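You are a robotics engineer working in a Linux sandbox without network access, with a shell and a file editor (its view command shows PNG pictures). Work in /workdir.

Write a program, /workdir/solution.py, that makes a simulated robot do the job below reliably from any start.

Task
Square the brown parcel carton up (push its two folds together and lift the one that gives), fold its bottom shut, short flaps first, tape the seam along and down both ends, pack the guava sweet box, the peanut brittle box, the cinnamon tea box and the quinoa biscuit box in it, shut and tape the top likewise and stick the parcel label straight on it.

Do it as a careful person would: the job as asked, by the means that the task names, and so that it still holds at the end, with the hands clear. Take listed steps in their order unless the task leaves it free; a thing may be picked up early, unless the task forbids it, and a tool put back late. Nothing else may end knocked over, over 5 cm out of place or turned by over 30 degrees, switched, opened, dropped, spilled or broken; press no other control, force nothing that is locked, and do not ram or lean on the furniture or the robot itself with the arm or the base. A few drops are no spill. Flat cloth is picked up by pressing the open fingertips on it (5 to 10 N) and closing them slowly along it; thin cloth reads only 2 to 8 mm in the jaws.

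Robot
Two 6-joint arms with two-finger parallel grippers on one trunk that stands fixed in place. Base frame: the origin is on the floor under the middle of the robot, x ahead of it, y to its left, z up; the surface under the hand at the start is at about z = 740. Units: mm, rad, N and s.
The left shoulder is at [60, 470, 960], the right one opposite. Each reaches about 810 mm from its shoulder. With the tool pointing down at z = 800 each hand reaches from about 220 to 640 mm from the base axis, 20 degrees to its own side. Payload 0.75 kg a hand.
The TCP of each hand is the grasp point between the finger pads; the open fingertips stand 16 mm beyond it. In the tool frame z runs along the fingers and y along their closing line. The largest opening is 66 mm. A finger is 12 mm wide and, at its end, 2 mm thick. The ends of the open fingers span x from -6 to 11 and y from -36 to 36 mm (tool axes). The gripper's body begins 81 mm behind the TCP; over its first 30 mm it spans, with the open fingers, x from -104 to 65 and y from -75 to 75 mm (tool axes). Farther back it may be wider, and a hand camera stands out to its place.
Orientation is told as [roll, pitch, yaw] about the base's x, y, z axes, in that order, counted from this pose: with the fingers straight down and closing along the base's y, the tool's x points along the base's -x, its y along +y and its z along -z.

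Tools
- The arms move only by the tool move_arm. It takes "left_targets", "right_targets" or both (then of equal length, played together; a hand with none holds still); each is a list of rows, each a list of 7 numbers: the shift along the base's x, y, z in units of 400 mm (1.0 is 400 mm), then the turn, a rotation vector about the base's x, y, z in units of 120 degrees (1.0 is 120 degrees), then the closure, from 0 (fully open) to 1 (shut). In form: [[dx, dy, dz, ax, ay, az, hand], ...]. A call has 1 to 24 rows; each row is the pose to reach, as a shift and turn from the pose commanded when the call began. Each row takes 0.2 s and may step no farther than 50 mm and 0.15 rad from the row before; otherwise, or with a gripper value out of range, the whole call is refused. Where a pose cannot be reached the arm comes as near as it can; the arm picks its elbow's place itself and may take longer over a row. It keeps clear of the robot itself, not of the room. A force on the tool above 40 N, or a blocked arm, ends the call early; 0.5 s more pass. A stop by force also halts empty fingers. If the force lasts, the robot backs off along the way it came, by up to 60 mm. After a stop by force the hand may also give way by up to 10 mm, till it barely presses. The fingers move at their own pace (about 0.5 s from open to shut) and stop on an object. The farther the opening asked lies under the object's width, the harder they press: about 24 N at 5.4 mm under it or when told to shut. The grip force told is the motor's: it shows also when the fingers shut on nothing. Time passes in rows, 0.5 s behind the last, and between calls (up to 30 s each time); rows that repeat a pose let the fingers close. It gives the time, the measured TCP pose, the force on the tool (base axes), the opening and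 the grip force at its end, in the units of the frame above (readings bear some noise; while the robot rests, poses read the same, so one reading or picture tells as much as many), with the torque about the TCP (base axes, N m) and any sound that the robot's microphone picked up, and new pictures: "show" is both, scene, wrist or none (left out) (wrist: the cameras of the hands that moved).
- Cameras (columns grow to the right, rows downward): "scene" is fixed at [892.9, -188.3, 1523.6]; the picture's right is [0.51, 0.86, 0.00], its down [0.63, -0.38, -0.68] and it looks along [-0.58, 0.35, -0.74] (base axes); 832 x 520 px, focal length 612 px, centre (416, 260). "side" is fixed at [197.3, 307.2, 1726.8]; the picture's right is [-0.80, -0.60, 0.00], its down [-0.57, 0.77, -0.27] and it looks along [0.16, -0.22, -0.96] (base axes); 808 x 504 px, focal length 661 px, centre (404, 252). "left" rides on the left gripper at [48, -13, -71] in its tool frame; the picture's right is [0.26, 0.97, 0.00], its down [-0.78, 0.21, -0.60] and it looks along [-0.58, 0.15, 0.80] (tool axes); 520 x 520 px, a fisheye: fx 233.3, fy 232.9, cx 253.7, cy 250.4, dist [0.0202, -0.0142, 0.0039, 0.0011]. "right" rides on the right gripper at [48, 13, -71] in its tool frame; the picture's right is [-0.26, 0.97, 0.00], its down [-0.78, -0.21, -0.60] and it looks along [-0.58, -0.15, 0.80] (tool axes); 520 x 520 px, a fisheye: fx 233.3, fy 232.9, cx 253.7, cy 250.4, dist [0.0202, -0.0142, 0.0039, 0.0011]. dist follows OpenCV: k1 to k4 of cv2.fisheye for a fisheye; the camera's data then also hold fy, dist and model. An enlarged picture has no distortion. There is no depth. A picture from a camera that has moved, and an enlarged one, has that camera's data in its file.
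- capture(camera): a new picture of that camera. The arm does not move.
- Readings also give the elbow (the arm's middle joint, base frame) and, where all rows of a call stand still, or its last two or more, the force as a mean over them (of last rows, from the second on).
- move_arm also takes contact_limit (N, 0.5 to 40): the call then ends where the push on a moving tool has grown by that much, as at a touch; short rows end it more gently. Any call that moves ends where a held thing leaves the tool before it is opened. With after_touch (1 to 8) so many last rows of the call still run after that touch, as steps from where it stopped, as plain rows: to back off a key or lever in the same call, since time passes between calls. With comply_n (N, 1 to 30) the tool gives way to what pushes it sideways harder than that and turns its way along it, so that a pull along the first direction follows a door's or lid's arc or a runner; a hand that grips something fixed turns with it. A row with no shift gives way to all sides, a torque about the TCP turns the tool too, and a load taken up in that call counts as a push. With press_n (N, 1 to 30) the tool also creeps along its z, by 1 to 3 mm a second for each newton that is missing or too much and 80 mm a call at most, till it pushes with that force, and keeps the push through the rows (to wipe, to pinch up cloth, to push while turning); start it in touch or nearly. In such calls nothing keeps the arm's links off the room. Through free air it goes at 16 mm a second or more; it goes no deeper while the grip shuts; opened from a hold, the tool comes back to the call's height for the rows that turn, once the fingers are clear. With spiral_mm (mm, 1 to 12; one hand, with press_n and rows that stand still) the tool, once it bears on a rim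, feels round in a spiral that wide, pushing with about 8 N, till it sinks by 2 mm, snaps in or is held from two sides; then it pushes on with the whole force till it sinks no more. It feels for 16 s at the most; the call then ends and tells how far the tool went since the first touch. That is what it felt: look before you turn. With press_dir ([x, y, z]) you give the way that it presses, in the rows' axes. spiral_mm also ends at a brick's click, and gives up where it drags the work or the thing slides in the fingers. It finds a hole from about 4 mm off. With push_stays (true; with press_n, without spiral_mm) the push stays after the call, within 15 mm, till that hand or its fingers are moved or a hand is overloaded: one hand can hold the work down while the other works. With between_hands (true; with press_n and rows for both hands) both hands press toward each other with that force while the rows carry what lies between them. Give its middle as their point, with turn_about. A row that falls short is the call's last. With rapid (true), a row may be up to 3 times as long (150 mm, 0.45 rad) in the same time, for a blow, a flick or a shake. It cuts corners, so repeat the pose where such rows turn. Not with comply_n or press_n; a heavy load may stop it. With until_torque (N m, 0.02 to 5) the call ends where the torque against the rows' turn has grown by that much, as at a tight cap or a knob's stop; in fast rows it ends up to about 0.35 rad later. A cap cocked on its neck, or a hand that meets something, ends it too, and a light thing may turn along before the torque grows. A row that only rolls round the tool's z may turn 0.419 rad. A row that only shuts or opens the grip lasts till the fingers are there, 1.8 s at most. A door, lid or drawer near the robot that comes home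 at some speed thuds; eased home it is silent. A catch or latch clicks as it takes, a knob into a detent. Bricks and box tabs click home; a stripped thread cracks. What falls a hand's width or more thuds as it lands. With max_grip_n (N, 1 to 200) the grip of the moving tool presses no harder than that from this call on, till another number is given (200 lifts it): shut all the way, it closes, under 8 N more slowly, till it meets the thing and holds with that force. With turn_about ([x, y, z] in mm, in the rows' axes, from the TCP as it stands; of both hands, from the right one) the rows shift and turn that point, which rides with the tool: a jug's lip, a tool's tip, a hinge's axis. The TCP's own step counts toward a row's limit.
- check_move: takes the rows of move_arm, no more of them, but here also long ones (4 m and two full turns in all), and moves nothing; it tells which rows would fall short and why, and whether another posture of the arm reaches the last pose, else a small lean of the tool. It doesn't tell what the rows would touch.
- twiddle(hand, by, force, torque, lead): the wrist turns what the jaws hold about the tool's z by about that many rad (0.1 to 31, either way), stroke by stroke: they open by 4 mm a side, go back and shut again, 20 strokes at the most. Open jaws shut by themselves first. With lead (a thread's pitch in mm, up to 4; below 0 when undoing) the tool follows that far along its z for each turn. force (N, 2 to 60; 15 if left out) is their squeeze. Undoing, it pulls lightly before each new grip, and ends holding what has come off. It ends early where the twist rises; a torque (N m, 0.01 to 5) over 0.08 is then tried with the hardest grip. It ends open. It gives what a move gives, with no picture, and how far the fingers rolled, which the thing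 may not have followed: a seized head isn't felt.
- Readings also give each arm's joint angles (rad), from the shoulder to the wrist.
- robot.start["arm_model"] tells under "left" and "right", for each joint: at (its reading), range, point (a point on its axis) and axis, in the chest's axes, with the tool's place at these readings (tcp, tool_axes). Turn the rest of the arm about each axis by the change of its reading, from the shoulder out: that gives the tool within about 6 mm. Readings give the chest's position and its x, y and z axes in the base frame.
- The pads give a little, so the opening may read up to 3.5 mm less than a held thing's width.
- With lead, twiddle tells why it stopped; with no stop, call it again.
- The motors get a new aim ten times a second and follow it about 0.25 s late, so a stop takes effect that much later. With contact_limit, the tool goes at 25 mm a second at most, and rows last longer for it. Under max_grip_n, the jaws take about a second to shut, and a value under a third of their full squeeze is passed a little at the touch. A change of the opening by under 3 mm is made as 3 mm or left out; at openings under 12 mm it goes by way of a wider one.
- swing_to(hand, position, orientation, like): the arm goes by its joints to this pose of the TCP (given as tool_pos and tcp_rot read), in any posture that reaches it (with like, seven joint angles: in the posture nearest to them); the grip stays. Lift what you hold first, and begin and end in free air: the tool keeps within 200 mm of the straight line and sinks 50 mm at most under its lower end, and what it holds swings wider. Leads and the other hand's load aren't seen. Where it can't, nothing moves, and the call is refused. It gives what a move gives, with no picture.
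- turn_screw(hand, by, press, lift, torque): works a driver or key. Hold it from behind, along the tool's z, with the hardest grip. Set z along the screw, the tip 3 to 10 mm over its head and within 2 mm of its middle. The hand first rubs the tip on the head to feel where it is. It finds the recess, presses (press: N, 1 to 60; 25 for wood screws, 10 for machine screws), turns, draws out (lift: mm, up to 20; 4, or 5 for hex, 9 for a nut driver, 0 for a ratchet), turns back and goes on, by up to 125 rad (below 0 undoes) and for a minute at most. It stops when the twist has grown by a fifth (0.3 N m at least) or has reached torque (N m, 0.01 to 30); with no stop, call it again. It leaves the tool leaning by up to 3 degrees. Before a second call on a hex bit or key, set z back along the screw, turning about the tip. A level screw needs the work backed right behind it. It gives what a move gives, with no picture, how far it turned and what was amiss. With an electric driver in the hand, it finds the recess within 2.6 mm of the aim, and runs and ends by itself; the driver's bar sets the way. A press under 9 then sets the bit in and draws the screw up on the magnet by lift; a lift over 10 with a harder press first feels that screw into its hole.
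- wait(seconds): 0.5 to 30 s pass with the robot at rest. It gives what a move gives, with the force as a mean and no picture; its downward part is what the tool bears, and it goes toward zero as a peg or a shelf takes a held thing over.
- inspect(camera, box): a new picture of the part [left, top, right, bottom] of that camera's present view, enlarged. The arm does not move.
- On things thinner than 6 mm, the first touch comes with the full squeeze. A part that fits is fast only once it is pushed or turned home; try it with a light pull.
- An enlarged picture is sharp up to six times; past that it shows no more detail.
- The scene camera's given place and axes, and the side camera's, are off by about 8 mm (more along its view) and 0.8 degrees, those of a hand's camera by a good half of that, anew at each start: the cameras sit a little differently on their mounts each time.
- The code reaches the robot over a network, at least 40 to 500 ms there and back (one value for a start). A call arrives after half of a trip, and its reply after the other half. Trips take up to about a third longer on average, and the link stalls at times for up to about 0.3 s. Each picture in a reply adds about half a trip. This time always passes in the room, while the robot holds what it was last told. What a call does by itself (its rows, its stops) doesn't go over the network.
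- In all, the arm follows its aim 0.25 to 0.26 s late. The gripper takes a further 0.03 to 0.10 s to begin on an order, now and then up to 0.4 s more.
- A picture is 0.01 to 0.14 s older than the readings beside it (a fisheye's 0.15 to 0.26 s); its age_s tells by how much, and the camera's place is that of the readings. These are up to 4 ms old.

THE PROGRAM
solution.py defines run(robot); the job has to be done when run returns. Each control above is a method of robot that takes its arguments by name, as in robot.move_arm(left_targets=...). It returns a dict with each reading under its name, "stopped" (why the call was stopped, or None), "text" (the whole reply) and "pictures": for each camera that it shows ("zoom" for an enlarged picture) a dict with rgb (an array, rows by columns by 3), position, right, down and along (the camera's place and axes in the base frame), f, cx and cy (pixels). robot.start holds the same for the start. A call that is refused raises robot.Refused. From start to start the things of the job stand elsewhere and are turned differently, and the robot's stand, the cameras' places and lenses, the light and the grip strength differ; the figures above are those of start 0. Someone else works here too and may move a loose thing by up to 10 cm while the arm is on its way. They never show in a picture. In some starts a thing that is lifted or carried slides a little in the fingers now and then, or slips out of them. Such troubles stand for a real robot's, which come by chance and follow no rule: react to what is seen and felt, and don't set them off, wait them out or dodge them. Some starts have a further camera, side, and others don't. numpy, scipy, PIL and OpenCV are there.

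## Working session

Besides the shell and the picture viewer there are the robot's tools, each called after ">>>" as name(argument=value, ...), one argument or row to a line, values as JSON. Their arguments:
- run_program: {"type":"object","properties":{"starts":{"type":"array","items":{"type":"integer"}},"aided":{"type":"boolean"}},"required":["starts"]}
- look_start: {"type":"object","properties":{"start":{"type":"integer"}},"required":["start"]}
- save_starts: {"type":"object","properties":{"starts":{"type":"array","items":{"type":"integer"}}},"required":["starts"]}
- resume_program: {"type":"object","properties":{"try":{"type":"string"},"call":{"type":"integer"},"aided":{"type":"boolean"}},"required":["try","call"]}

Start 0 reads:
clock: 0.0
left_tool_pos: [440.8, 362.0, 974.2]
left_tcp_rot: [0.005, 0.014, 0.0]
left_wrist_force: [0.4, 0.0, 0.5]
left_wrist_torque: [0.03, 0.01, 0.01]
left_grip_width: 66.0
left_grasp_force: 0.0
left_joint angles: [0.276, 0.164, 0.0, 1.651, 0.0, 1.342, 0.276]
left_elbow: [163.2, 441.0, 1246.0]
right_tool_pos: [345.0, -74.1, 1013.8]
right_tcp_rot: [-0.012, 0.009, 0.003]
right_wrist_force: [0.2, 0.2, 0.0]
right_wrist_torque: [-0.02, 0.01, 0.01]
right_grip_width: 66.0
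right_grasp_force: 0.0
right_joint angles: [0.946, 0.478, 0.0, 1.042, 0.0, 1.637, 0.942]
right_elbow: [172.1, -314.8, 1199.0]
chest position: [-0.1, -0.1, 959.9]
chest axes: [[1.0, 0.0004, 0.0], [-0.0004, 1.0, 0.0], [0.0, 0.0, 1.0]]
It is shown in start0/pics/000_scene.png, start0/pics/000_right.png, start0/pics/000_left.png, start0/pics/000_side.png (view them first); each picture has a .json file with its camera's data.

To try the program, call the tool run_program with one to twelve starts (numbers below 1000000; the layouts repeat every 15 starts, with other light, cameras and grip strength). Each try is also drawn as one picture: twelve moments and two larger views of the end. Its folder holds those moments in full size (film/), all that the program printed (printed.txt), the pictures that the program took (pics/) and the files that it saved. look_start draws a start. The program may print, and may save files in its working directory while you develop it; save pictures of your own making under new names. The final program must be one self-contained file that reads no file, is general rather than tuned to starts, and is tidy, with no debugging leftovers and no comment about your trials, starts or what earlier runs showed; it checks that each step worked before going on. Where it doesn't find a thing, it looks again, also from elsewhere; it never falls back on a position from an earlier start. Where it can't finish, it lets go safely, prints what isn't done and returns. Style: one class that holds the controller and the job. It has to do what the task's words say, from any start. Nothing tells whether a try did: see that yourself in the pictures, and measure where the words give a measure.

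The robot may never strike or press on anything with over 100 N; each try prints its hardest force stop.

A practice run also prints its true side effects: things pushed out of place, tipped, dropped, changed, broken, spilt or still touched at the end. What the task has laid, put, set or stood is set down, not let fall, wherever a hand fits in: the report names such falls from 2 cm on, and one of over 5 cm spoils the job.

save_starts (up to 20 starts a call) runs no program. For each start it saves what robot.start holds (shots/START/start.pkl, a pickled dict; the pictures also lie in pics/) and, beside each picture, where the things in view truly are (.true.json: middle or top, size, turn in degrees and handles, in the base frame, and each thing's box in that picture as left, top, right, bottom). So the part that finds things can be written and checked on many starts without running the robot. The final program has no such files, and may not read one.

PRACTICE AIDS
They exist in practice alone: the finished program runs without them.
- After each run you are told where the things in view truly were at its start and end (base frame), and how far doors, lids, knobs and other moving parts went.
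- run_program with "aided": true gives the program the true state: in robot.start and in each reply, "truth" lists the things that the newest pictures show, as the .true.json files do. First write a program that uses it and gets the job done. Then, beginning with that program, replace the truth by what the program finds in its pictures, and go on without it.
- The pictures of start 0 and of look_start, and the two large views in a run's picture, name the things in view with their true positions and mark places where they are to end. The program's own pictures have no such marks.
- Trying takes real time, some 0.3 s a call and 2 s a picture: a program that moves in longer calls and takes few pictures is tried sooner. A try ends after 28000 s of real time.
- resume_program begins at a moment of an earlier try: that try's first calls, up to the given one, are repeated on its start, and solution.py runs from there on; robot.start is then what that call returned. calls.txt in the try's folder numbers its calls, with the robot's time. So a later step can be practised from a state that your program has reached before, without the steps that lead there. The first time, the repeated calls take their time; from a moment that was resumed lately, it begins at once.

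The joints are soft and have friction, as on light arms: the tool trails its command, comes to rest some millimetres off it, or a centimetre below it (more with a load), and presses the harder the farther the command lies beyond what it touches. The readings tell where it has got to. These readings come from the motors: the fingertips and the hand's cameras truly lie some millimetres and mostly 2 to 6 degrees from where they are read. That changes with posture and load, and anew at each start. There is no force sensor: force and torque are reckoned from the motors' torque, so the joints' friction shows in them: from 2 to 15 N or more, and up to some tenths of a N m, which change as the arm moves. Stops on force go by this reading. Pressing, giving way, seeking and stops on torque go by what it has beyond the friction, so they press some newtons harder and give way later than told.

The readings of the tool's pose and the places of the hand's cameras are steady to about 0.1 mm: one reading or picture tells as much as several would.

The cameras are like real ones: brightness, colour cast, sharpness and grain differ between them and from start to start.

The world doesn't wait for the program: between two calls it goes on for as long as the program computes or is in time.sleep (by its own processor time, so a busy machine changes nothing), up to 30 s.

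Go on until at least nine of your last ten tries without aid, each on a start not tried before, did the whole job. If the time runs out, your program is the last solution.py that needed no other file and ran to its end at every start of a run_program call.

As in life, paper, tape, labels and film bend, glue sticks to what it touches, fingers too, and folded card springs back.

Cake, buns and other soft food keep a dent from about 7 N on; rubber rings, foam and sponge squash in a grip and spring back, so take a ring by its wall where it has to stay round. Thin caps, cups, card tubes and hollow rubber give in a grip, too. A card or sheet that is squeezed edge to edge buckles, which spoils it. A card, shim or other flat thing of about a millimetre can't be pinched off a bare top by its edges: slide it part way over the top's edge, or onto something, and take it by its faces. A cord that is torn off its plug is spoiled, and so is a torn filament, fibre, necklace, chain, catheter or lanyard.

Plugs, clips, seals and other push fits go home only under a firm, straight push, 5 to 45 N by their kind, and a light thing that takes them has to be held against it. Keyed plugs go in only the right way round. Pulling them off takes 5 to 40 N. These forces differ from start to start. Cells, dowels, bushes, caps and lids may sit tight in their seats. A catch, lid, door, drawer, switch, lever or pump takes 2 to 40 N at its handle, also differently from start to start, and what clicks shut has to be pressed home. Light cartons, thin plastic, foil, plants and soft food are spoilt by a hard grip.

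```bash
cd /workdir; ls -laR . | head -60; nproc; free -g; python3 -c "import numpy, scipy, cv2, PIL; print(numpy.__version__, scipy.__version__, cv2.__version__, PIL.__version__)"; python3 --version
```

```text
.:
total 16
drwxr-xr-x  4 agent agent 4096 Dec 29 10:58 .
drwxr-xr-x 22 root  root  4096 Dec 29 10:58 ..
drwxr-xr-x  2 agent agent 4096 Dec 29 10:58 pics
drwxr-xr-x  3 agent agent 4096 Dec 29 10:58 start0

./pics:
total 8
drwxr-xr-x 2 agent agent 4096 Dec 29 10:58 .
drwxr-xr-x 4 agent agent 4096 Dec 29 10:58 ..

./start0:
total 12
drwxr-xr-x 3 agent agent 4096 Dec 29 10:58 .
drwxr-xr-x 4 agent agent 4096 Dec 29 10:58 ..
drwxr-xr-x 2 agent agent 4096 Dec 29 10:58 pics

./start0/pics:
total 2152
drwxr-xr-x 2 agent agent   4096 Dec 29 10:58 .
drwxr-xr-x 3 agent agent   4096 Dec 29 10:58 ..
-rw-r--r-- 1 agent agent    270 Jan  1  1970 000_left.json
-rw-r--r-- 1 agent agent 424984 Jan  1  1970 000_left.png
-rw-r--r-- 1 agent agent    274 Jan  1  1970 000_right.json
-rw-r--r-- 1 agent agent 327887 Jan  1  1970 000_right.png
-rw-r--r-- 1 agent agent    195 Jan  1  1970 000_scene.json
-rw-r--r-- 1 agent agent 744930 Jan  1  1970 000_scene.png
-rw-r--r-- 1 agent agent    197 Jan  1  1970 000_side.json
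-rw-r--r-- 1 agent agent 675417 Jan  1  1970 000_side.png
2
               total        used        free      shared  buff/cache   available
Mem:               3           0           3           0           0           3
Swap:              0           0           0
2.3.5 1.16.1 4.12.0 12.3.0
Python 3.13.15
```

View /workdir/start0/pics/000_scene.png

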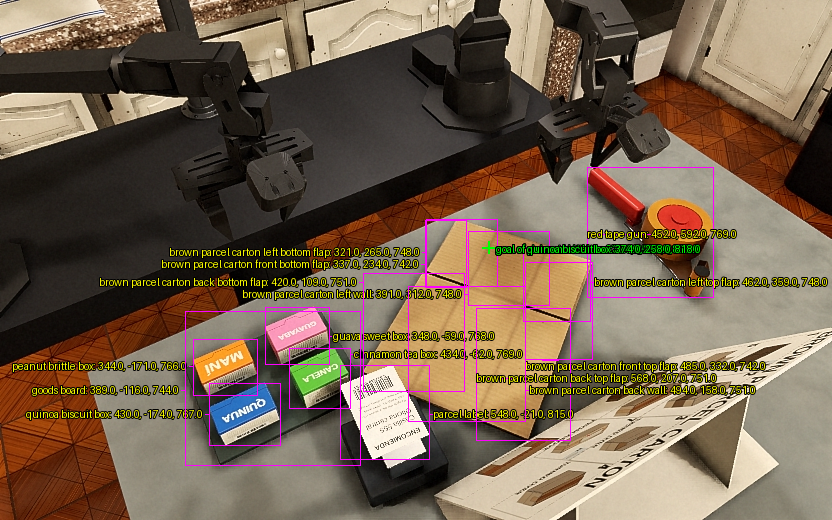

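View /workdir/start0/pics/000_side.png

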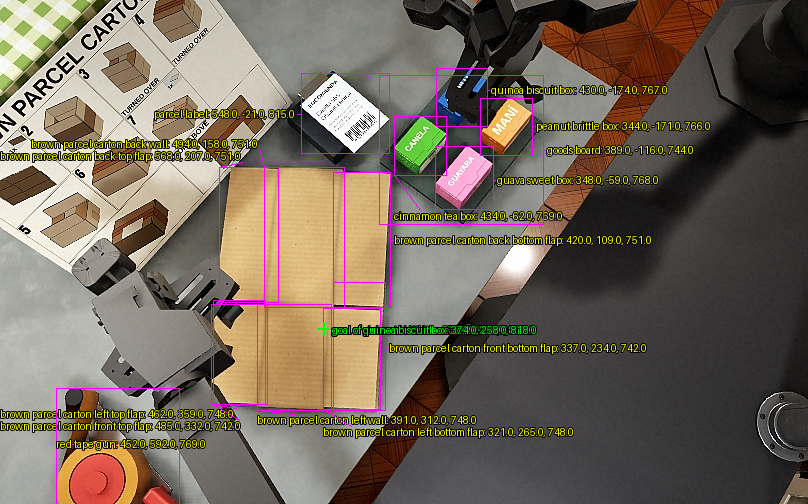

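View /workdir/start0/pics/000_left.png

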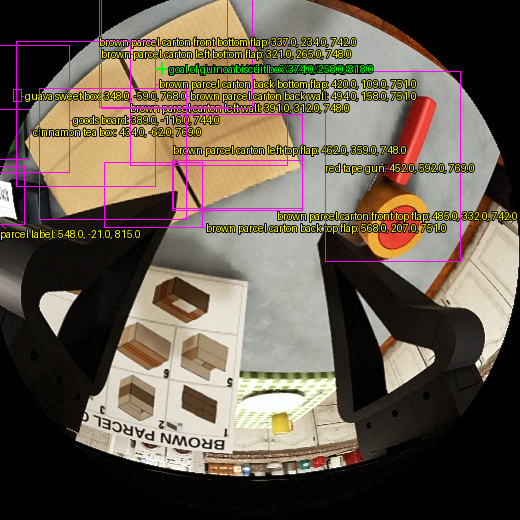

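View /workdir/start0/pics/000_right.png

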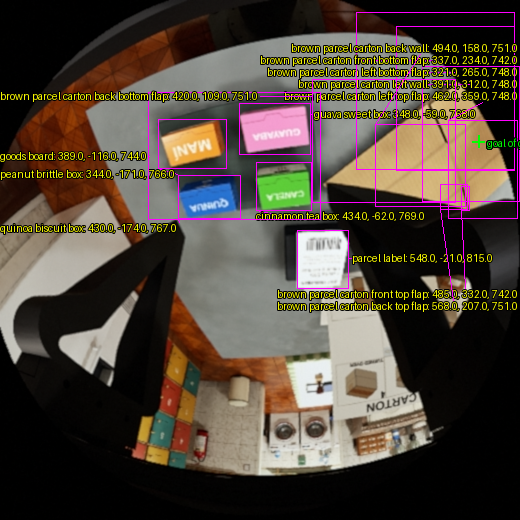

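>>> save_starts(
  starts=[0,1,2,3,4,5,6,7,8,9,10,11,12,13,14],
)

```text
shots/0: start.pkl, pics/000_scene.true.json, pics/000_right.true.json, pics/000_left.true.json, pics/000_side.true.json
shots/1: start.pkl, pics/000_scene.true.json, pics/000_right.true.json, pics/000_left.true.json, pics/000_side.true.json
shots/2: start.pkl, pics/000_scene.true.json, pics/000_right.true.json, pics/000_left.true.json, pics/000_side.true.json
shots/3: start.pkl, pics/000_scene.true.json, pics/000_right.true.json, pics/000_left.true.json, pics/000_side.true.json
shots/4: start.pkl, pics/000_scene.true.json, pics/000_right.true.json, pics/000_left.true.json, pics/000_side.true.json
shots/5: start.pkl, pics/000_scene.true.json, pics/000_right.true.json, pics/000_left.true.json, pics/000_side.true.json
shots/6: start.pkl, pics/000_scene.true.json, pics/000_right.true.json, pics/000_left.true.json, pics/000_side.true.json
shots/7: start.pkl, pics/000_scene.true.json, pics/000_right.true.json, pics/000_left.true.json, pics/000_side.true.json
shots/8: start.pkl, pics/000_scene.true.json, pics/000_right.true.json, pics/000_left.true.json, pics/000_side.true.json
shots/9: start.pkl, pics/000_scene.true.json, pics/000_right.true.json, pics/000_left.true.json, pics/000_side.true.json
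shots/10: start.pkl, pics/000_scene.true.json, pics/000_right.true.json, pics/000_left.true.json, pics/000_side.true.json
shots/11: start.pkl, pics/000_scene.true.json, pics/000_right.true.json, pics/000_left.true.json, pics/000_side.true.json
shots/12: start.pkl, pics/000_scene.true.json, pics/000_right.true.json, pics/000_left.true.json, pics/000_side.true.json
shots/13: start.pkl, pics/000_scene.true.json, pics/000_right.true.json, pics/000_left.true.json, pics/000_side.true.json
shots/14: start.pkl, pics/000_scene.true.json, pics/000_right.true.json, pics/000_left.true.json, pics/000_side.true.json
```

```bash
cd /workdir; cat start0/pics/*.json; ls -R shots | head -40
```

```text
{"position": [393.4, 349.6, 1045.6], "right": [-0.2555, 0.9668, 0.0081], "down": [0.783, 0.202, 0.5883], "along": [0.5671, 0.1567, -0.8087], "f": 233.3, "cx": 253.7, "cy": 250.4, "fy": 232.9, "dist": [0.0202, -0.0142, 0.0039, 0.0011], "model": "fisheye", "age_s": 0.176}{"position": [297.6, -60.4, 1085.3], "right": [0.2528, 0.9675, -0.0142], "down": [0.7812, -0.1955, 0.5929], "along": [0.5708, -0.1609, -0.8052], "f": 233.3, "cx": 253.7, "cy": 250.4, "fy": 232.9, "dist": [0.0202, -0.0142, 0.0039, 0.0011], "model": "fisheye", "age_s": 0.249}{"position": [892.9, -188.3, 1523.6], "right": [0.5129, 0.8584, 0.0], "down": [0.633, -0.3782, -0.6755], "along": [-0.5799, 0.3465, -0.7374], "f": 612.5, "cx": 416.0, "cy": 260.0, "age_s": 0.022}{"position": [197.3, 307.2, 1726.8], "right": [-0.8032, -0.5957, 0.0], "down": [-0.5734, 0.7731, -0.2712], "along": [0.1615, -0.2178, -0.9625], "f": 661.3, "cx": 404.0, "cy": 252.0, "age_s": 0.021}shots:
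0
1
10
11
12
13
14
2
3
4
5
6
7
8
9

shots/0:
pics
start.pkl

shots/0/pics:
000_left.json
000_left.png
000_left.true.json
000_right.json
000_right.png
000_right.true.json
000_scene.json
000_scene.png
000_scene.true.json
000_side.json
000_side.png
000_side.true.json

shots/1:
pics
start.pkl

shots/1/pics:
```

```bash
cd /workdir; python3 -c "
import json,pickle
print(json.dumps(json.load(open('shots/0/pics/000_scene.true.json')),indent=0).replace('\n',' '))
s=pickle.load(open('shots/0/start.pkl','rb'))
for k,v in s.items():
    if k=='pictures':
        for c,p in v.items(): print(c,{a:(b if a!='rgb' else b.shape) for a,b in p.items()})
    else: print(k,':',v)
"
```

```text
{ "time_s": 0.0, "things": [ { "name": "guava sweet box", "centre": [ 348.0, -59.0, 768.0 ], "size": [ 80.0, 50.0, 38.0 ], "yaw": -92.0, "tilt": 0, "foot_top_z": [ 749.0, 787.0 ], "box": [ 265, 307, 329, 364 ] }, { "name": "brown parcel carton inside", "top": [ 374.0, 258.0, 818.0 ], "size": [ 208.0, 138.0 ], "yaw": -56.0 }, { "name": "peanut brittle box", "centre": [ 344.0, -171.0, 766.0 ], "size": [ 75.0, 45.0, 35.0 ], "yaw": -92.0, "tilt": 0, "foot_top_z": [ 749.0, 784.0 ], "box": [ 193, 339, 257, 395 ] }, { "name": "cinnamon tea box", "centre": [ 434.0, -62.0, 769.0 ], "size": [ 70.0, 50.0, 40.0 ], "yaw": -92.0, "tilt": 0, "foot_top_z": [ 749.0, 789.0 ], "box": [ 289, 348, 350, 408 ] }, { "name": "quinoa biscuit box", "centre": [ 430.0, -174.0, 767.0 ], "size": [ 80.0, 45.0, 36.0 ], "yaw": -92.0, "tilt": 0, "foot_top_z": [ 749.0, 785.0 ], "box": [ 209, 383, 280, 445 ] }, { "name": "parcel label", "centre": [ 548.0, -21.0, 815.0 ], "size": [ 76.0, 114.0, 0.0 ], "yaw": -96.0, "tilt": 0, "foot_top_z": [ 814.0, 816.0 ], "box": [ 340, 365, 429, 459 ] }, { "name": "brown parcel carton left top flap", "centre":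 [ 462.0, 359.0, 748.0 ], "handles": [ [ 487.0, 376.0, 748.0 ] ], "moves": "turns", "axis": [ -0.55, 0.83, -0.03 ], "pivot": [ 430.0, 338.0, 748.0 ], "now": 0.0, "shut_open": [ 90.0, 0.0 ], "box": [ 523, 247, 590, 321 ] }, { "name": "brown parcel carton left wall", "centre": [ 391.0, 312.0, 748.0 ], "moves": "turns", "axis": [ -0.83, -0.55, 0.0 ], "pivot": [ 433.0, 250.0, 749.0 ], "now": 2.0, "shut_open": [ 90.0, 0.0 ], "box": [ 468, 231, 549, 305 ] }, { "name": "brown parcel carton front top flap", "centre": [ 485.0, 332.0, 742.0 ], "handles": [ [ 509.0, 349.0, 742.0 ] ], "moves": "turns", "axis": [ 0.55, -0.83, 0.0 ], "pivot": [ 453.0, 311.0, 742.0 ], "now": 0.0, "shut_open": [ 90.0, 0.0 ], "box": [ 525, 262, 592, 359 ] }, { "name": "goods board", "centre": [ 389.0, -116.0, 744.0 ], "size": [ 220.0, 170.0, 9.0 ], "yaw": -92.0, "tilt": 0, "foot_top_z": [ 740.0, 749.0 ], "box": [ 185, 311, 360, 465 ] }, { "name": "brown parcel carton left bottom flap", "centre": [ 321.0, 265.0, 748.0 ], "handles": [ [ 309.0, 228.0, 749.0 ] ], "moves": "turns", "axis": [ 0.55, -0.83, 0.03 ], "pivot": [ 352.0, 286.0, 748.0 ], "now": 0.0, "shut_open": [ 90.0, 0.0 ], "box": [ 426, 219, 497, 286 ] }, { "name": "brown parcel carton front bottom flap", "centre": [ 337.0, 234.0, 742.0 ], "handles": [ [ 292.0, 247.0, 742.0 ] ], "moves": "turns", "axis": [ -0.55, 0.83, 0.0 ], "pivot": [ 369.0, 255.0, 742.0 ], "now": 0.0, "shut_open": [ 90.0, 0.0 ], "box": [ 425, 220, 466, 287 ] }, { "name": "brown parcel carton back top flap", "centre": [ 568.0, 207.0, 751.0 ], "handles": [ [ 593.0, 224.0, 751.0 ] ], "moves": "turns", "axis": [ -0.55, 0.83, 0.0 ], "pivot": [ 536.0, 186.0, 751.0 ], "now": 0.0, "shut_open": [ 90.0, 0.0 ], "box": [ 476, 308, 570, 440 ] }, { "name": "brown parcel carton back wall", "centre":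 [ 494.0, 158.0, 751.0 ], "moves": "turns", "axis": [ -0.83, -0.55, 0.0 ], "pivot": [ 555.0, 67.0, 749.0 ], "now": 178.0, "shut_open": [ 90.0, 0.0 ], "box": [ 408, 286, 525, 421 ] }, { "name": "red tape gun", "centre": [ 452.0, 592.0, 769.0 ], "size": [ 307.0, 125.0, 58.0 ], "yaw": -2.0, "tilt": 0, "foot_top_z": [ 740.0, 798.0 ], "handles": [ [ 358.0, 577.0, 769.0 ] ], "box": [ 587, 167, 713, 297 ] }, { "name": "brown parcel carton back bottom flap", "centre": [ 420.0, 109.0, 751.0 ], "handles": [ [ 415.0, 63.0, 751.0 ] ], "moves": "turns", "axis": [ 0.55, -0.83, 0.0 ], "pivot": [ 452.0, 130.0, 751.0 ], "now": 0.0, "shut_open": [ 90.0, 0.0 ], "box": [ 363, 273, 464, 391 ] } ] }
stopped : None
text : clock: 0.0
left_tool_pos: [440.8, 362.0, 974.2]
left_tcp_rot: [0.005, 0.014, 0.0]
left_wrist_force: [0.4, 0.0, 0.5]
left_wrist_torque: [0.03, 0.01, 0.01]
left_grip_width: 66.0
left_grasp_force: 0.0
left_joint angles: [0.276, 0.164, 0.0, 1.651, 0.0, 1.342, 0.276]
left_elbow: [163.2, 441.0, 1246.0]
right_tool_pos: [345.0, -74.1, 1013.8]
right_tcp_rot: [-0.012, 0.009, 0.003]
right_wrist_force: [0.2, 0.2, 0.0]
right_wrist_torque: [-0.02, 0.01, 0.01]
right_grip_width: 66.0
right_grasp_force: 0.0
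right_joint angles: [0.946, 0.478, 0.0, 1.042, 0.0, 1.637, 0.942]
right_elbow: [172.1, -314.8, 1199.0]
chest position: [-0.1, -0.1, 959.9]
chest axes: [[1.0, 0.0004, 0.0], [-0.0004, 1.0, 0.0], [0.0, 0.0, 1.0]]
clock : 0.0
left_tool_pos : [440.8, 362.0, 974.2]
left_tcp_rot : [0.005, 0.014, 0.0]
left_wrist_force : [0.4, 0.0, 0.5]
left_wrist_torque : [0.03, 0.01, 0.01]
left_grip_width : 66.0
left_grasp_force : 0.0
left_joint angles : [0.276, 0.164, 0.0, 1.651, 0.0, 1.342, 0.276]
left_elbow : [163.2, 441.0, 1246.0]
right_tool_pos : [345.0, -74.1, 1013.8]
right_tcp_rot : [-0.012, 0.009, 0.003]
right_wrist_force : [0.2, 0.2, 0.0]
right_wrist_torque : [-0.02, 0.01, 0.01]
right_grip_width : 66.0
right_grasp_force : 0.0
right_joint angles : [0.946, 0.478, 0.0, 1.042, 0.0, 1.637, 0.942]
right_elbow : [172.1, -314.8, 1199.0]
chest position : [-0.1, -0.1, 959.9]
chest axes : [[1.0, 0.0004, 0.0], [-0.0004, 1.0, 0.0], [0.0, 0.0, 1.0]]
scene {'position': array([ 892.9, -188.3, 1523.6]), 'right': array([0.5129, 0.8584, 0.    ]), 'down': array([ 0.633 , -0.3782, -0.6755]), 'along': array([-0.5799,  0.3465, -0.7374]), 'f': 612.5, 'cx': 416.0, 'cy': 260.0, 'age_s': 0.022, 'rgb': (520, 832, 3)}
right {'position': array([ 297.6,  -60.4, 1085.3]), 'right': array([ 0.2528,  0.9675, -0.0142]), 'down': array([ 0.7812, -0.1955,  0.5929]), 'along': array([ 0.5708, -0.1609, -0.8052]), 'f': 233.3, 'cx': 253.7, 'cy': 250.4, 'fy': 232.9, 'dist': array([ 0.0202, -0.0142,  0.0039,  0.0011]), 'model': 'fisheye', 'age_s': 0.249, 'rgb': (520, 520, 3)}
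left {'position': array([ 393.4,  349.6, 1045.6]), 'right': array([-0.2555,  0.9668,  0.0081]), 'down': array([0.783 , 0.202 , 0.5883]), 'along': array([ 0.5671,  0.1567, -0.8087]), 'f': 233.3, 'cx': 253.7, 'cy': 250.4, 'fy': 232.9, 'dist': array([ 0.0202, -0.0142,  0.0039,  0.0011]), 'model': 'fisheye', 'age_s': 0.176, 'rgb': (520, 520, 3)}
side {'position': array([ 197.3,  307.2, 1726.8]), 'right': array([-0.8032, -0.5957,  0.    ]), 'down': array([-0.5734,  0.7731, -0.2712]), 'along': array([ 0.1615, -0.2178, -0.9625]), 'f': 661.3, 'cx': 404.0, 'cy': 252.0, 'age_s': 0.021, 'rgb': (504, 808, 3)}
arm_model : {'left': {'at': [0.27629, 0.16354, 0.00017, 1.65056, -0.00035, 1.34251, 0.27489], 'range': [[-3.05433, 3.05433], [-1.81514, 1.22173], [0.0, 0.0], [0.03491, 3.10669], [-3.05433, 3.05433], [-1.8326, 2.19911], [-3.05433, 3.05433]], 'point': [[60.0, 470.0, -48.1], [60.0, 470.0, 0.0], [60.0, 470.0, 0.0], [163.5, 440.6, 286.3], [350.2, 387.7, 238.1], [443.6, 361.2, 214.0], [442.1, 361.7, 109.3]], 'axis': [[0.0, 0.0, -1.0], [0.2729, 0.9621, 0.0], [0.0, 0.0, 0.0], [0.2729, 0.9621, 0.0], [-0.9337, 0.2648, 0.2409], [0.2729, 0.962, 0.0003], [0.0144, -0.0044, 0.9999]], 'slides': [False, False, False, False, False, False, False], 'tcp': [440.8, 362.1, 14.3], 'tool_axes': [[-0.9999, 0.0007, 0.0136], [0.0008, 1.0, 0.0044], [-0.0136, 0.0044, -0.9999]]}, 'right': {'at': [0.94684, 0.47874, 0.0, 1.04266, 0.00052, 1.6366, 0.943], 'range': [[-3.05433, 3.05433], [-1.81514, 1.22173], [0.0, 0.0], [0.03491, 3.10669], [-3.05433, 3.05433], [-1.8326, 2.19911], [-3.05433, 3.05433]], 'point': [[60.0, -470.0, -48.1], [60.0, -470.0, 0.0], [60.0, -470.0, 0.0], [171.6, -314.9, 238.8], [288.3, -152.8, 248.7], [346.7, -71.8, 253.6], [345.6, -73.1, 148.9]], 'axis': [[0.0, 0.0, 1.0], [-0.8116, 0.5843, 0.0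], [0.0, 0.0, 0.0], [-0.8116, 0.5843, 0.0], [0.5835, 0.8106, 0.0493], [-0.8116, 0.5842, 0.0006], [-0.0101, -0.013, -0.9999]], 'slides': [False, False, False, False, False, False, False], 'tcp': [344.8, -74.4, 53.9], 'tool_axes': [[-1.0, -0.003, 0.0093], [-0.0031, 0.9999, -0.013], [-0.0093, -0.013, -0.9999]]}}
```

View /workdir/shots/0/pics/000_scene.png

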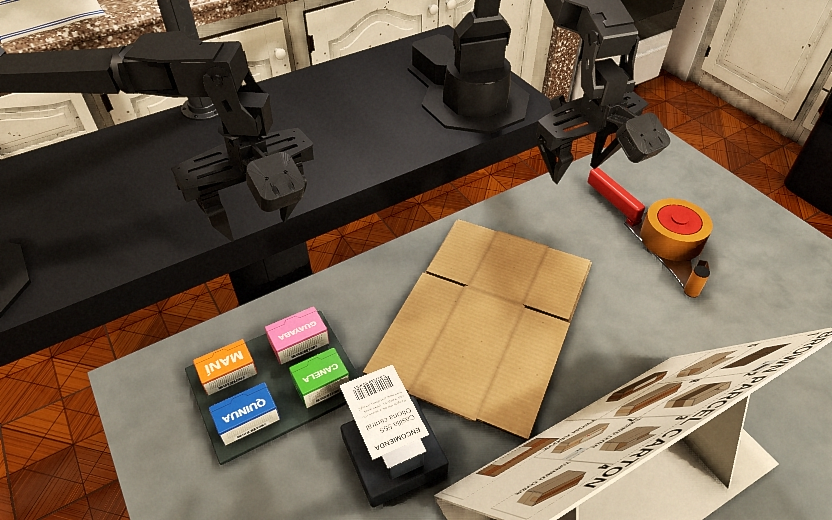

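```bash
cd /workdir; mkdir -p v; python3 -c "
from PIL import Image
import os
ims=[Image.open(f'shots/{i}/pics/000_scene.png') for i in range(15)]
print([i.size for i in ims])
for k in range(3):
    W=Image.new('RGB',(832*2,520*3))
    for j,im in enumerate(ims[k*6:(k+1)*6]):
        W.paste(im,((j%2)*832,(j//2)*520))
    W.save(f'v/m{k}.png')
"; python3 -c "
import json,pickle,glob
for i in range(15):
    T={}
    for f in glob.glob(f'/workdir/shots/{i}/pics/*.true.json'):
        for t in json.load(open(f))['things']: T[t['name']]=t
    print('--',i)
    for n in sorted(T):
        t=T[n]
        if 'flap' in n: continue
        print('  ',n,t.get('centre',t.get('top')),t.get('size'),t.get('yaw'),t.get('handles',''),t.get('pivot',''),t.get('now',''))
"
```

```text
[(832, 520), (832, 520), (832, 520), (832, 520), (832, 520), (832, 520), (832, 520), (832, 520), (832, 520), (832, 520), (832, 520), (832, 520), (832, 520), (832, 520), (832, 520)]
-- 0
   brown parcel carton back wall [494.0, 158.0, 751.0] None None  [555.0, 67.0, 749.0] 178.0
   brown parcel carton inside [374.0, 258.0, 818.0] [208.0, 138.0] -56.0   
   brown parcel carton left wall [391.0, 312.0, 748.0] None None  [433.0, 250.0, 749.0] 2.0
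   cinnamon tea box [434.0, -62.0, 769.0] [70.0, 50.0, 40.0] -92.0   
   goods board [389.0, -116.0, 744.0] [220.0, 170.0, 9.0] -92.0   
   guava sweet box [348.0, -59.0, 768.0] [80.0, 50.0, 38.0] -92.0   
   parcel label [548.0, -21.0, 815.0] [76.0, 114.0, 0.0] -96.0   
   peanut brittle box [344.0, -171.0, 766.0] [75.0, 45.0, 35.0] -92.0   
   quinoa biscuit box [430.0, -174.0, 767.0] [80.0, 45.0, 36.0] -92.0   
   red tape gun [452.0, 592.0, 769.0] [307.0, 125.0, 58.0] -2.0 [[358.0, 577.0, 769.0]]  
-- 1
   brown parcel carton back wall [449.0, 207.0, 751.0] None None  [447.0, 97.0, 749.0] 178.0
   brown parcel carton inside [406.0, 357.0, 818.0] [208.0, 138.0] -91.0   
   brown parcel carton left wall [451.0, 392.0, 748.0] None None  [450.0, 317.0, 749.0] 2.0
   brown parcel carton right wall [448.0, 171.0, 744.0] None None  [449.0, 247.0, 743.0] 2.0
   cinnamon tea box [450.0, -17.0, 769.0] [70.0, 50.0, 40.0] -104.0   
   guava sweet box [366.0, 4.0, 768.0] [80.0, 50.0, 38.0] -104.0   
   parcel label [562.0, 5.0, 815.0] [76.0, 114.0, 0.0] -102.0   
   peanut brittle box [340.0, -105.0, 766.0] [75.0, 45.0, 35.0] -104.0   
   quinoa biscuit box [424.0, -126.0, 767.0] [80.0, 45.0, 36.0] -104.0   
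-- 2
   brown parcel carton [387.0, 307.0, 742.0] [220.0, 101.0, 4.0] -94.0   
   brown parcel carton back wall [378.0, 158.0, 751.0] None None  [371.0, 48.0, 749.0] 178.0
   brown parcel carton inside [342.0, 310.0, 818.0] [208.0, 138.0] -94.0   
   brown parcel carton left wall [389.0, 342.0, 748.0] None None  [384.0, 268.0, 749.0] 2.0
   cinnamon tea box [439.0, -47.0, 769.0] [70.0, 50.0, 40.0] -91.0   
   goods board [395.0, -103.0, 744.0] [220.0, 170.0, 9.0] -91.0   
   guava sweet box [353.0, -47.0, 768.0] [80.0, 50.0, 38.0] -91.0   
   parcel label [536.0, -27.0, 815.0] [76.0, 114.0, 0.0] -91.0   
   peanut brittle box [352.0, -159.0, 766.0] [75.0, 45.0, 35.0] -91.0   
   quinoa biscuit box [438.0, -159.0, 767.0] [80.0, 45.0, 36.0] -91.0   
-- 3
   brown parcel carton [495.0, 248.0, 742.0] [220.0, 101.0, 4.0] -102.0   
   brown parcel carton back wall [463.0, 101.0, 751.0] None None  [440.0, -6.0, 749.0] 178.0
   brown parcel carton inside [451.0, 257.0, 818.0] [208.0, 138.0] -102.0   
   brown parcel carton left wall [502.0, 282.0, 748.0] None None  [486.0, 209.0, 749.0] 2.0
   cinnamon tea box [487.0, -143.0, 769.0] [70.0, 50.0, 40.0] -88.0   
   goods board [446.0, -201.0, 744.0] [220.0, 170.0, 9.0] -88.0   
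   guava sweet box [401.0, -147.0, 768.0] [80.0, 50.0, 38.0] -88.0   
   parcel label [618.0, -75.0, 815.0] [76.0, 114.0, 0.0] -117.0   
   peanut brittle box [405.0, -259.0, 766.0] [75.0, 45.0, 35.0] -88.0   
   quinoa biscuit box [491.0, -255.0, 767.0] [80.0, 45.0, 36.0] -88.0   
-- 4
   brown parcel carton back wall [437.0, 181.0, 751.0] None None  [401.0, 77.0, 749.0] 178.0
   brown parcel carton inside [444.0, 338.0, 818.0] [208.0, 138.0] -109.0   
   brown parcel carton left wall [497.0, 356.0, 748.0] None None  [473.0, 285.0, 749.0] 2.0
   cinnamon tea box [446.0, -12.0, 769.0] [70.0, 50.0, 40.0] -84.0   
   goods board [409.0, -72.0, 744.0] [220.0, 170.0, 9.0] -84.0   
   guava sweet box [361.0, -20.0, 768.0] [80.0, 50.0, 38.0] -84.0   
   parcel label [576.0, 3.0, 815.0] [76.0, 114.0, 0.0] -82.0   
   peanut brittle box [372.0, -132.0, 766.0] [75.0, 45.0, 35.0] -84.0   
   quinoa biscuit box [457.0, -123.0, 767.0] [80.0, 45.0, 36.0] -84.0   
   red tape gun [501.0, 618.0, 769.0] [307.0, 125.0, 58.0] 3.0 [[408.0, 596.0, 769.0]]  
-- 5
   brown parcel carton back wall [475.0, 241.0, 751.0] None None  [507.0, 136.0, 749.0] 178.0
   brown parcel carton inside [388.0, 371.0, 818.0] [208.0, 138.0] -73.0   
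   brown parcel carton left wall [420.0, 418.0, 748.0] None None  [442.0, 346.0, 749.0] 2.0
   brown parcel carton right wall [485.0, 208.0, 744.0] None None  [463.0, 280.0, 743.0] 2.0
   cinnamon tea box [320.0, -113.0, 769.0] [70.0, 50.0, 40.0] 81.0   
   goods board [371.0, -65.0, 744.0] [220.0, 170.0, 9.0] 81.0   
   guava sweet box [405.0, -127.0, 768.0] [80.0, 50.0, 38.0] 81.0   
   label feeder [569.0, 38.0, 777.0] [110.0, 118.0, 75.0] -77.0   
   parcel label [544.0, 32.0, 815.0] [76.0, 114.0, 0.0] -77.0   
   peanut brittle box [423.0, -16.0, 766.0] [75.0, 45.0, 35.0] 81.0   
   quinoa biscuit box [338.0, -3.0, 767.0] [80.0, 45.0, 36.0] 81.0   
-- 6
   brown parcel carton [367.0, 319.0, 742.0] [220.0, 101.0, 4.0] -59.0   
   brown parcel carton back wall [445.0, 191.0, 751.0] None None  [502.0, 97.0, 749.0] 178.0
   brown parcel carton inside [329.0, 295.0, 818.0] [208.0, 138.0] -59.0   
   brown parcel carton left wall [349.0, 349.0, 748.0] None None  [388.0, 285.0, 749.0] 2.0
   cinnamon tea box [293.0, -163.0, 769.0] [70.0, 50.0, 40.0] 11.0   
   guava sweet box [309.0, -248.0, 768.0] [80.0, 50.0, 38.0] 11.0   
   parcel label [529.0, -78.0, 815.0] [76.0, 114.0, 0.0] -90.0   
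   peanut brittle box [419.0, -227.0, 766.0] [75.0, 45.0, 35.0] 11.0   
   quinoa biscuit box [403.0, -142.0, 767.0] [80.0, 45.0, 36.0] 11.0   
   red tape gun [465.0, 584.0, 769.0] [307.0, 125.0, 58.0] 3.0 [[373.0, 562.0, 769.0]]  
-- 7
   brown parcel carton [375.0, 266.0, 742.0] [220.0, 101.0, 4.0] -52.0   
   brown parcel carton back wall [468.0, 148.0, 751.0] None None  [536.0, 62.0, 749.0] 178.0
   brown parcel carton inside [340.0, 238.0, 818.0] [208.0, 138.0] -52.0   
   brown parcel carton left wall [354.0, 294.0, 748.0] None None  [400.0, 235.0, 749.0] 2.0
   cinnamon tea box [288.0, -236.0, 769.0] [70.0, 50.0, 40.0] 72.0   
   goods board [346.0, -196.0, 744.0] [220.0, 170.0, 9.0] 72.0   
   guava sweet box [370.0, -262.0, 768.0] [80.0, 50.0, 38.0] 72.0   
   parcel label [526.0, -71.0, 815.0] [76.0, 114.0, 0.0] -81.0   
   peanut brittle box [404.0, -155.0, 766.0] [75.0, 45.0, 35.0] 72.0   
   quinoa biscuit box [322.0, -129.0, 767.0] [80.0, 45.0, 36.0] 72.0   
-- 8
   brown parcel carton [523.0, 269.0, 742.0] [220.0, 101.0, 4.0] -120.0   
   brown parcel carton back wall [448.0, 139.0, 751.0] None None  [394.0, 43.0, 749.0] 178.0
   brown parcel carton inside [484.0, 291.0, 818.0] [208.0, 138.0] -120.0   
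   brown parcel carton left wall [540.0, 299.0, 748.0] None None  [503.0, 234.0, 749.0] 2.0
   brown parcel carton right wall [431.0, 108.0, 744.0] None None  [468.0, 174.0, 743.0] 2.0
   cinnamon tea box [509.0, -112.0, 769.0] [70.0, 50.0, 40.0] -111.0   
   goods board [449.0, -149.0, 744.0] [220.0, 170.0, 9.0] -111.0   
   guava sweet box [429.0, -81.0, 768.0] [80.0, 50.0, 38.0] -111.0   
   parcel label [646.0, -82.0, 815.0] [76.0, 114.0, 0.0] -88.0   
   peanut brittle box [389.0, -186.0, 766.0] [75.0, 45.0, 35.0] -111.0   
   quinoa biscuit box [469.0, -217.0, 767.0] [80.0, 45.0, 36.0] -111.0   
-- 9
   brown parcel carton [466.0, 259.0, 742.0] [220.0, 101.0, 4.0] -86.0   
   brown parcel carton back wall [476.0, 110.0, 751.0] None None  [484.0, 0.0, 749.0] 178.0
   brown parcel carton inside [421.0, 256.0, 818.0] [208.0, 138.0] -86.0   
   brown parcel carton left wall [463.0, 294.0, 748.0] None None  [469.0, 219.0, 749.0] 2.0
   cinnamon tea box [365.0, -193.0, 769.0] [70.0, 50.0, 40.0] 86.0   
   goods board [412.0, -140.0, 744.0] [220.0, 170.0, 9.0] 86.0   
   guava sweet box [451.0, -200.0, 768.0] [80.0, 50.0, 38.0] 86.0   
   label feeder [610.0, -68.0, 777.0] [110.0, 118.0, 75.0] -90.0   
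   parcel label [584.0, -68.0, 815.0] [76.0, 114.0, 0.0] -90.0   
   peanut brittle box [459.0, -88.0, 766.0] [75.0, 45.0, 35.0] 86.0   
   quinoa biscuit box [373.0, -81.0, 767.0] [80.0, 45.0, 36.0] 86.0   
-- 10
   brown parcel carton back wall [528.0, 154.0, 751.0] None None  [516.0, 45.0, 749.0] 178.0
   brown parcel carton inside [499.0, 308.0, 818.0] [208.0, 138.0] -96.0   
   brown parcel carton left wall [547.0, 338.0, 748.0] None None  [539.0, 264.0, 749.0] 2.0
   brown parcel carton right wall [524.0, 119.0, 744.0] None None  [532.0, 194.0, 743.0] 2.0
   cinnamon tea box [501.0, -43.0, 769.0] [70.0, 50.0, 40.0] -85.0   
   guava sweet box [415.0, -50.0, 768.0] [80.0, 50.0, 38.0] -85.0   
   parcel label [624.0, -91.0, 815.0] [76.0, 114.0, 0.0] -74.0   
   peanut brittle box [425.0, -162.0, 766.0] [75.0, 45.0, 35.0] -85.0   
   quinoa biscuit box [510.0, -154.0, 767.0] [80.0, 45.0, 36.0] -85.0   
-- 11
   brown parcel carton [372.0, 294.0, 742.0] [220.0, 101.0, 4.0] -88.0   
   brown parcel carton back wall [378.0, 144.0, 751.0] None None  [381.0, 34.0, 749.0] 178.0
   brown parcel carton inside [328.0, 292.0, 818.0] [208.0, 138.0] -88.0   
   brown parcel carton left wall [371.0, 329.0, 748.0] None None  [374.0, 254.0, 749.0] 2.0
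   cinnamon tea box [414.0, -52.0, 769.0] [70.0, 50.0, 40.0] -89.0   
   goods board [373.0, -109.0, 744.0] [220.0, 170.0, 9.0] -89.0   
   guava sweet box [328.0, -54.0, 768.0] [80.0, 50.0, 38.0] -89.0   
   parcel label [533.0, -31.0, 815.0] [76.0, 114.0, 0.0] -110.0   
   peanut brittle box [331.0, -166.0, 766.0] [75.0, 45.0, 35.0] -89.0   
   quinoa biscuit box [417.0, -164.0, 767.0] [80.0, 45.0, 36.0] -89.0   
-- 12
   brown parcel carton [528.0, 316.0, 742.0] [220.0, 101.0, 4.0] -97.0   
   brown parcel carton back wall [509.0, 168.0, 751.0] None None  [496.0, 58.0, 749.0] 178.0
   brown parcel carton inside [484.0, 322.0, 818.0] [208.0, 138.0] -97.0   
   brown parcel carton left wall [533.0, 351.0, 748.0] None None  [523.0, 277.0, 749.0] 2.0
   cinnamon tea box [421.0, -181.0, 769.0] [70.0, 50.0, 40.0] 104.0   
   goods board [450.0, -116.0, 744.0] [220.0, 170.0, 9.0] 104.0   
   guava sweet box [505.0, -161.0, 768.0] [80.0, 50.0, 38.0] 104.0   
   parcel label [650.0, -76.0, 815.0] [76.0, 114.0, 0.0] -75.0   
   peanut brittle box [478.0, -52.0, 766.0] [75.0, 45.0, 35.0] 104.0   
   quinoa biscuit box [395.0, -72.0, 767.0] [80.0, 45.0, 36.0] 104.0   
-- 13
   brown parcel carton back wall [420.0, 93.0, 751.0] None None  [373.0, -7.0, 749.0] 178.0
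   brown parcel carton inside [443.0, 248.0, 818.0] [208.0, 138.0] -115.0   
   brown parcel carton left wall [498.0, 261.0, 748.0] None None  [466.0, 193.0, 749.0] 2.0
   brown parcel carton right wall [405.0, 61.0, 744.0] None None  [437.0, 129.0, 743.0] 2.0
   cinnamon tea box [361.0, -308.0, 769.0] [70.0, 50.0, 40.0] 88.0   
   goods board [406.0, -253.0, 744.0] [220.0, 170.0, 9.0] 88.0   
   guava sweet box [447.0, -311.0, 768.0] [80.0, 50.0, 38.0] 88.0   
   parcel label [593.0, -101.0, 815.0] [76.0, 114.0, 0.0] -84.0   
   peanut brittle box [451.0, -199.0, 766.0] [75.0, 45.0, 35.0] 88.0   
   quinoa biscuit box [365.0, -196.0, 767.0] [80.0, 45.0, 36.0] 88.0   
-- 14
   brown parcel carton [427.0, 264.0, 742.0] [220.0, 101.0, 4.0] -88.0   
   brown parcel carton back wall [433.0, 114.0, 751.0] None None  [438.0, 4.0, 749.0] 178.0
   brown parcel carton inside [383.0, 262.0, 818.0] [208.0, 138.0] -88.0   
   brown parcel carton left wall [426.0, 299.0, 748.0] None None  [429.0, 224.0, 749.0] 2.0
   cinnamon tea box [343.0, -203.0, 769.0] [70.0, 50.0, 40.0] 95.0   
   goods board [381.0, -144.0, 744.0] [220.0, 170.0, 9.0] 95.0   
   guava sweet box [429.0, -196.0, 768.0] [80.0, 50.0, 38.0] 95.0   
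   parcel label [597.0, -66.0, 815.0] [76.0, 114.0, 0.0] -67.0   
   peanut brittle box [419.0, -84.0, 766.0] [75.0, 45.0, 35.0] 95.0   
   quinoa biscuit box [333.0, -92.0, 767.0] [80.0, 45.0, 36.0] 95.0   
```

View /workdir/v/m0.png

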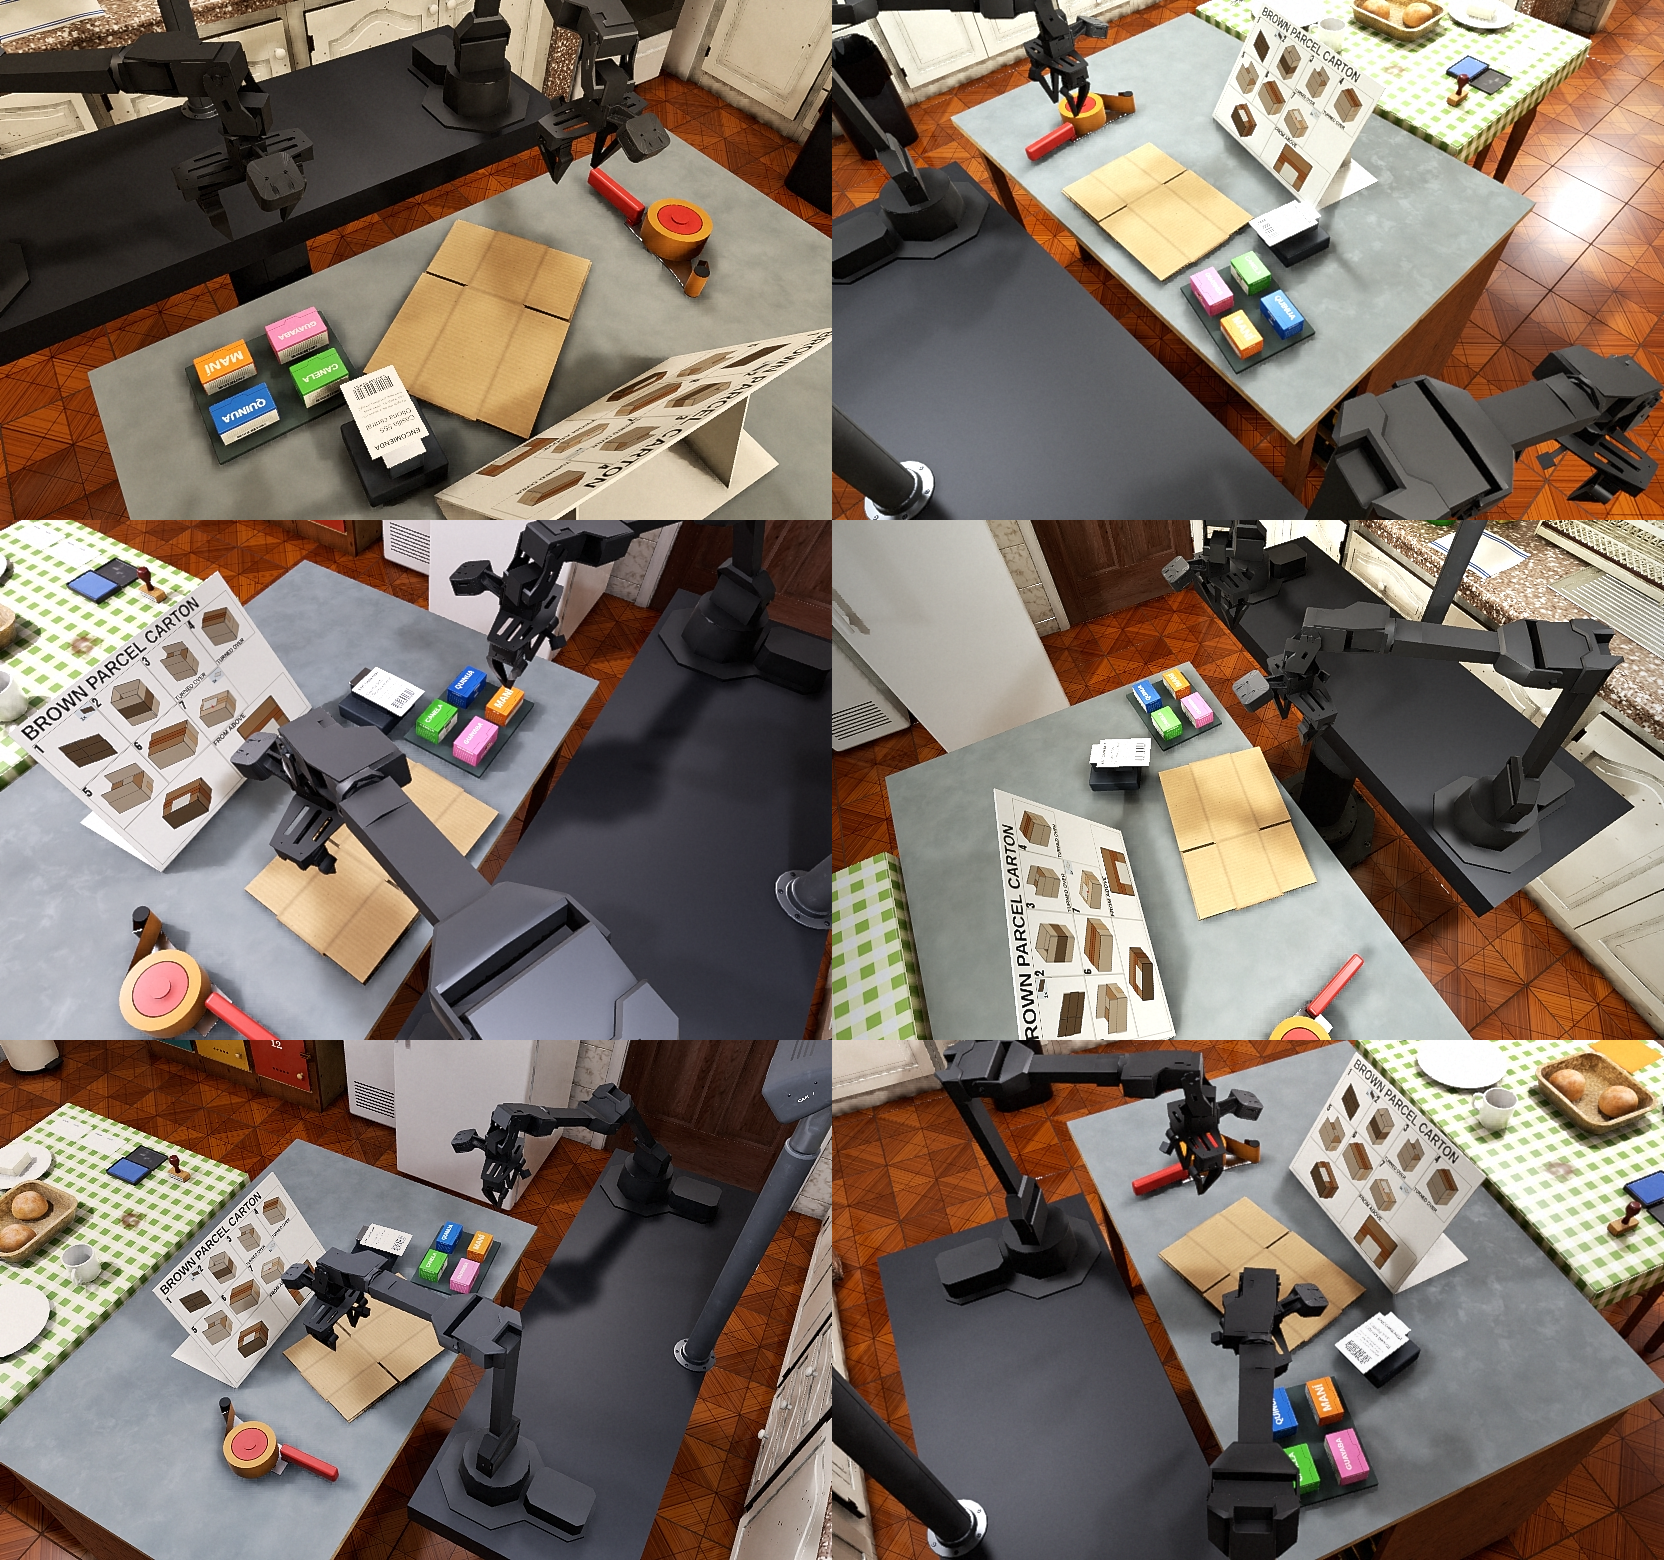

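```bash
cd /workdir; cat > solution.py <<'EOF'
import numpy as np
from PIL import Image
def run(robot):
    def z(cam, box, name):
        r = robot.inspect(camera=cam, box=box)
        print({k:(v if k!='rgb' else v.shape) for k,v in r['pictures']['zoom'].items()})
        Image.fromarray(r['pictures']['zoom']['rgb']).save(name+'.png')
    z('scene',[155,120,345,350],'placard')
    z('scene',[205,340,350,460],'gun')
    z('scene',[350,170,510,270],'feeder')
    z('scene',[270,250,480,400],'carton')
    print([m for m in dir(robot) if not m.startswith('_')])
EOF
```

```text
(no output)
```

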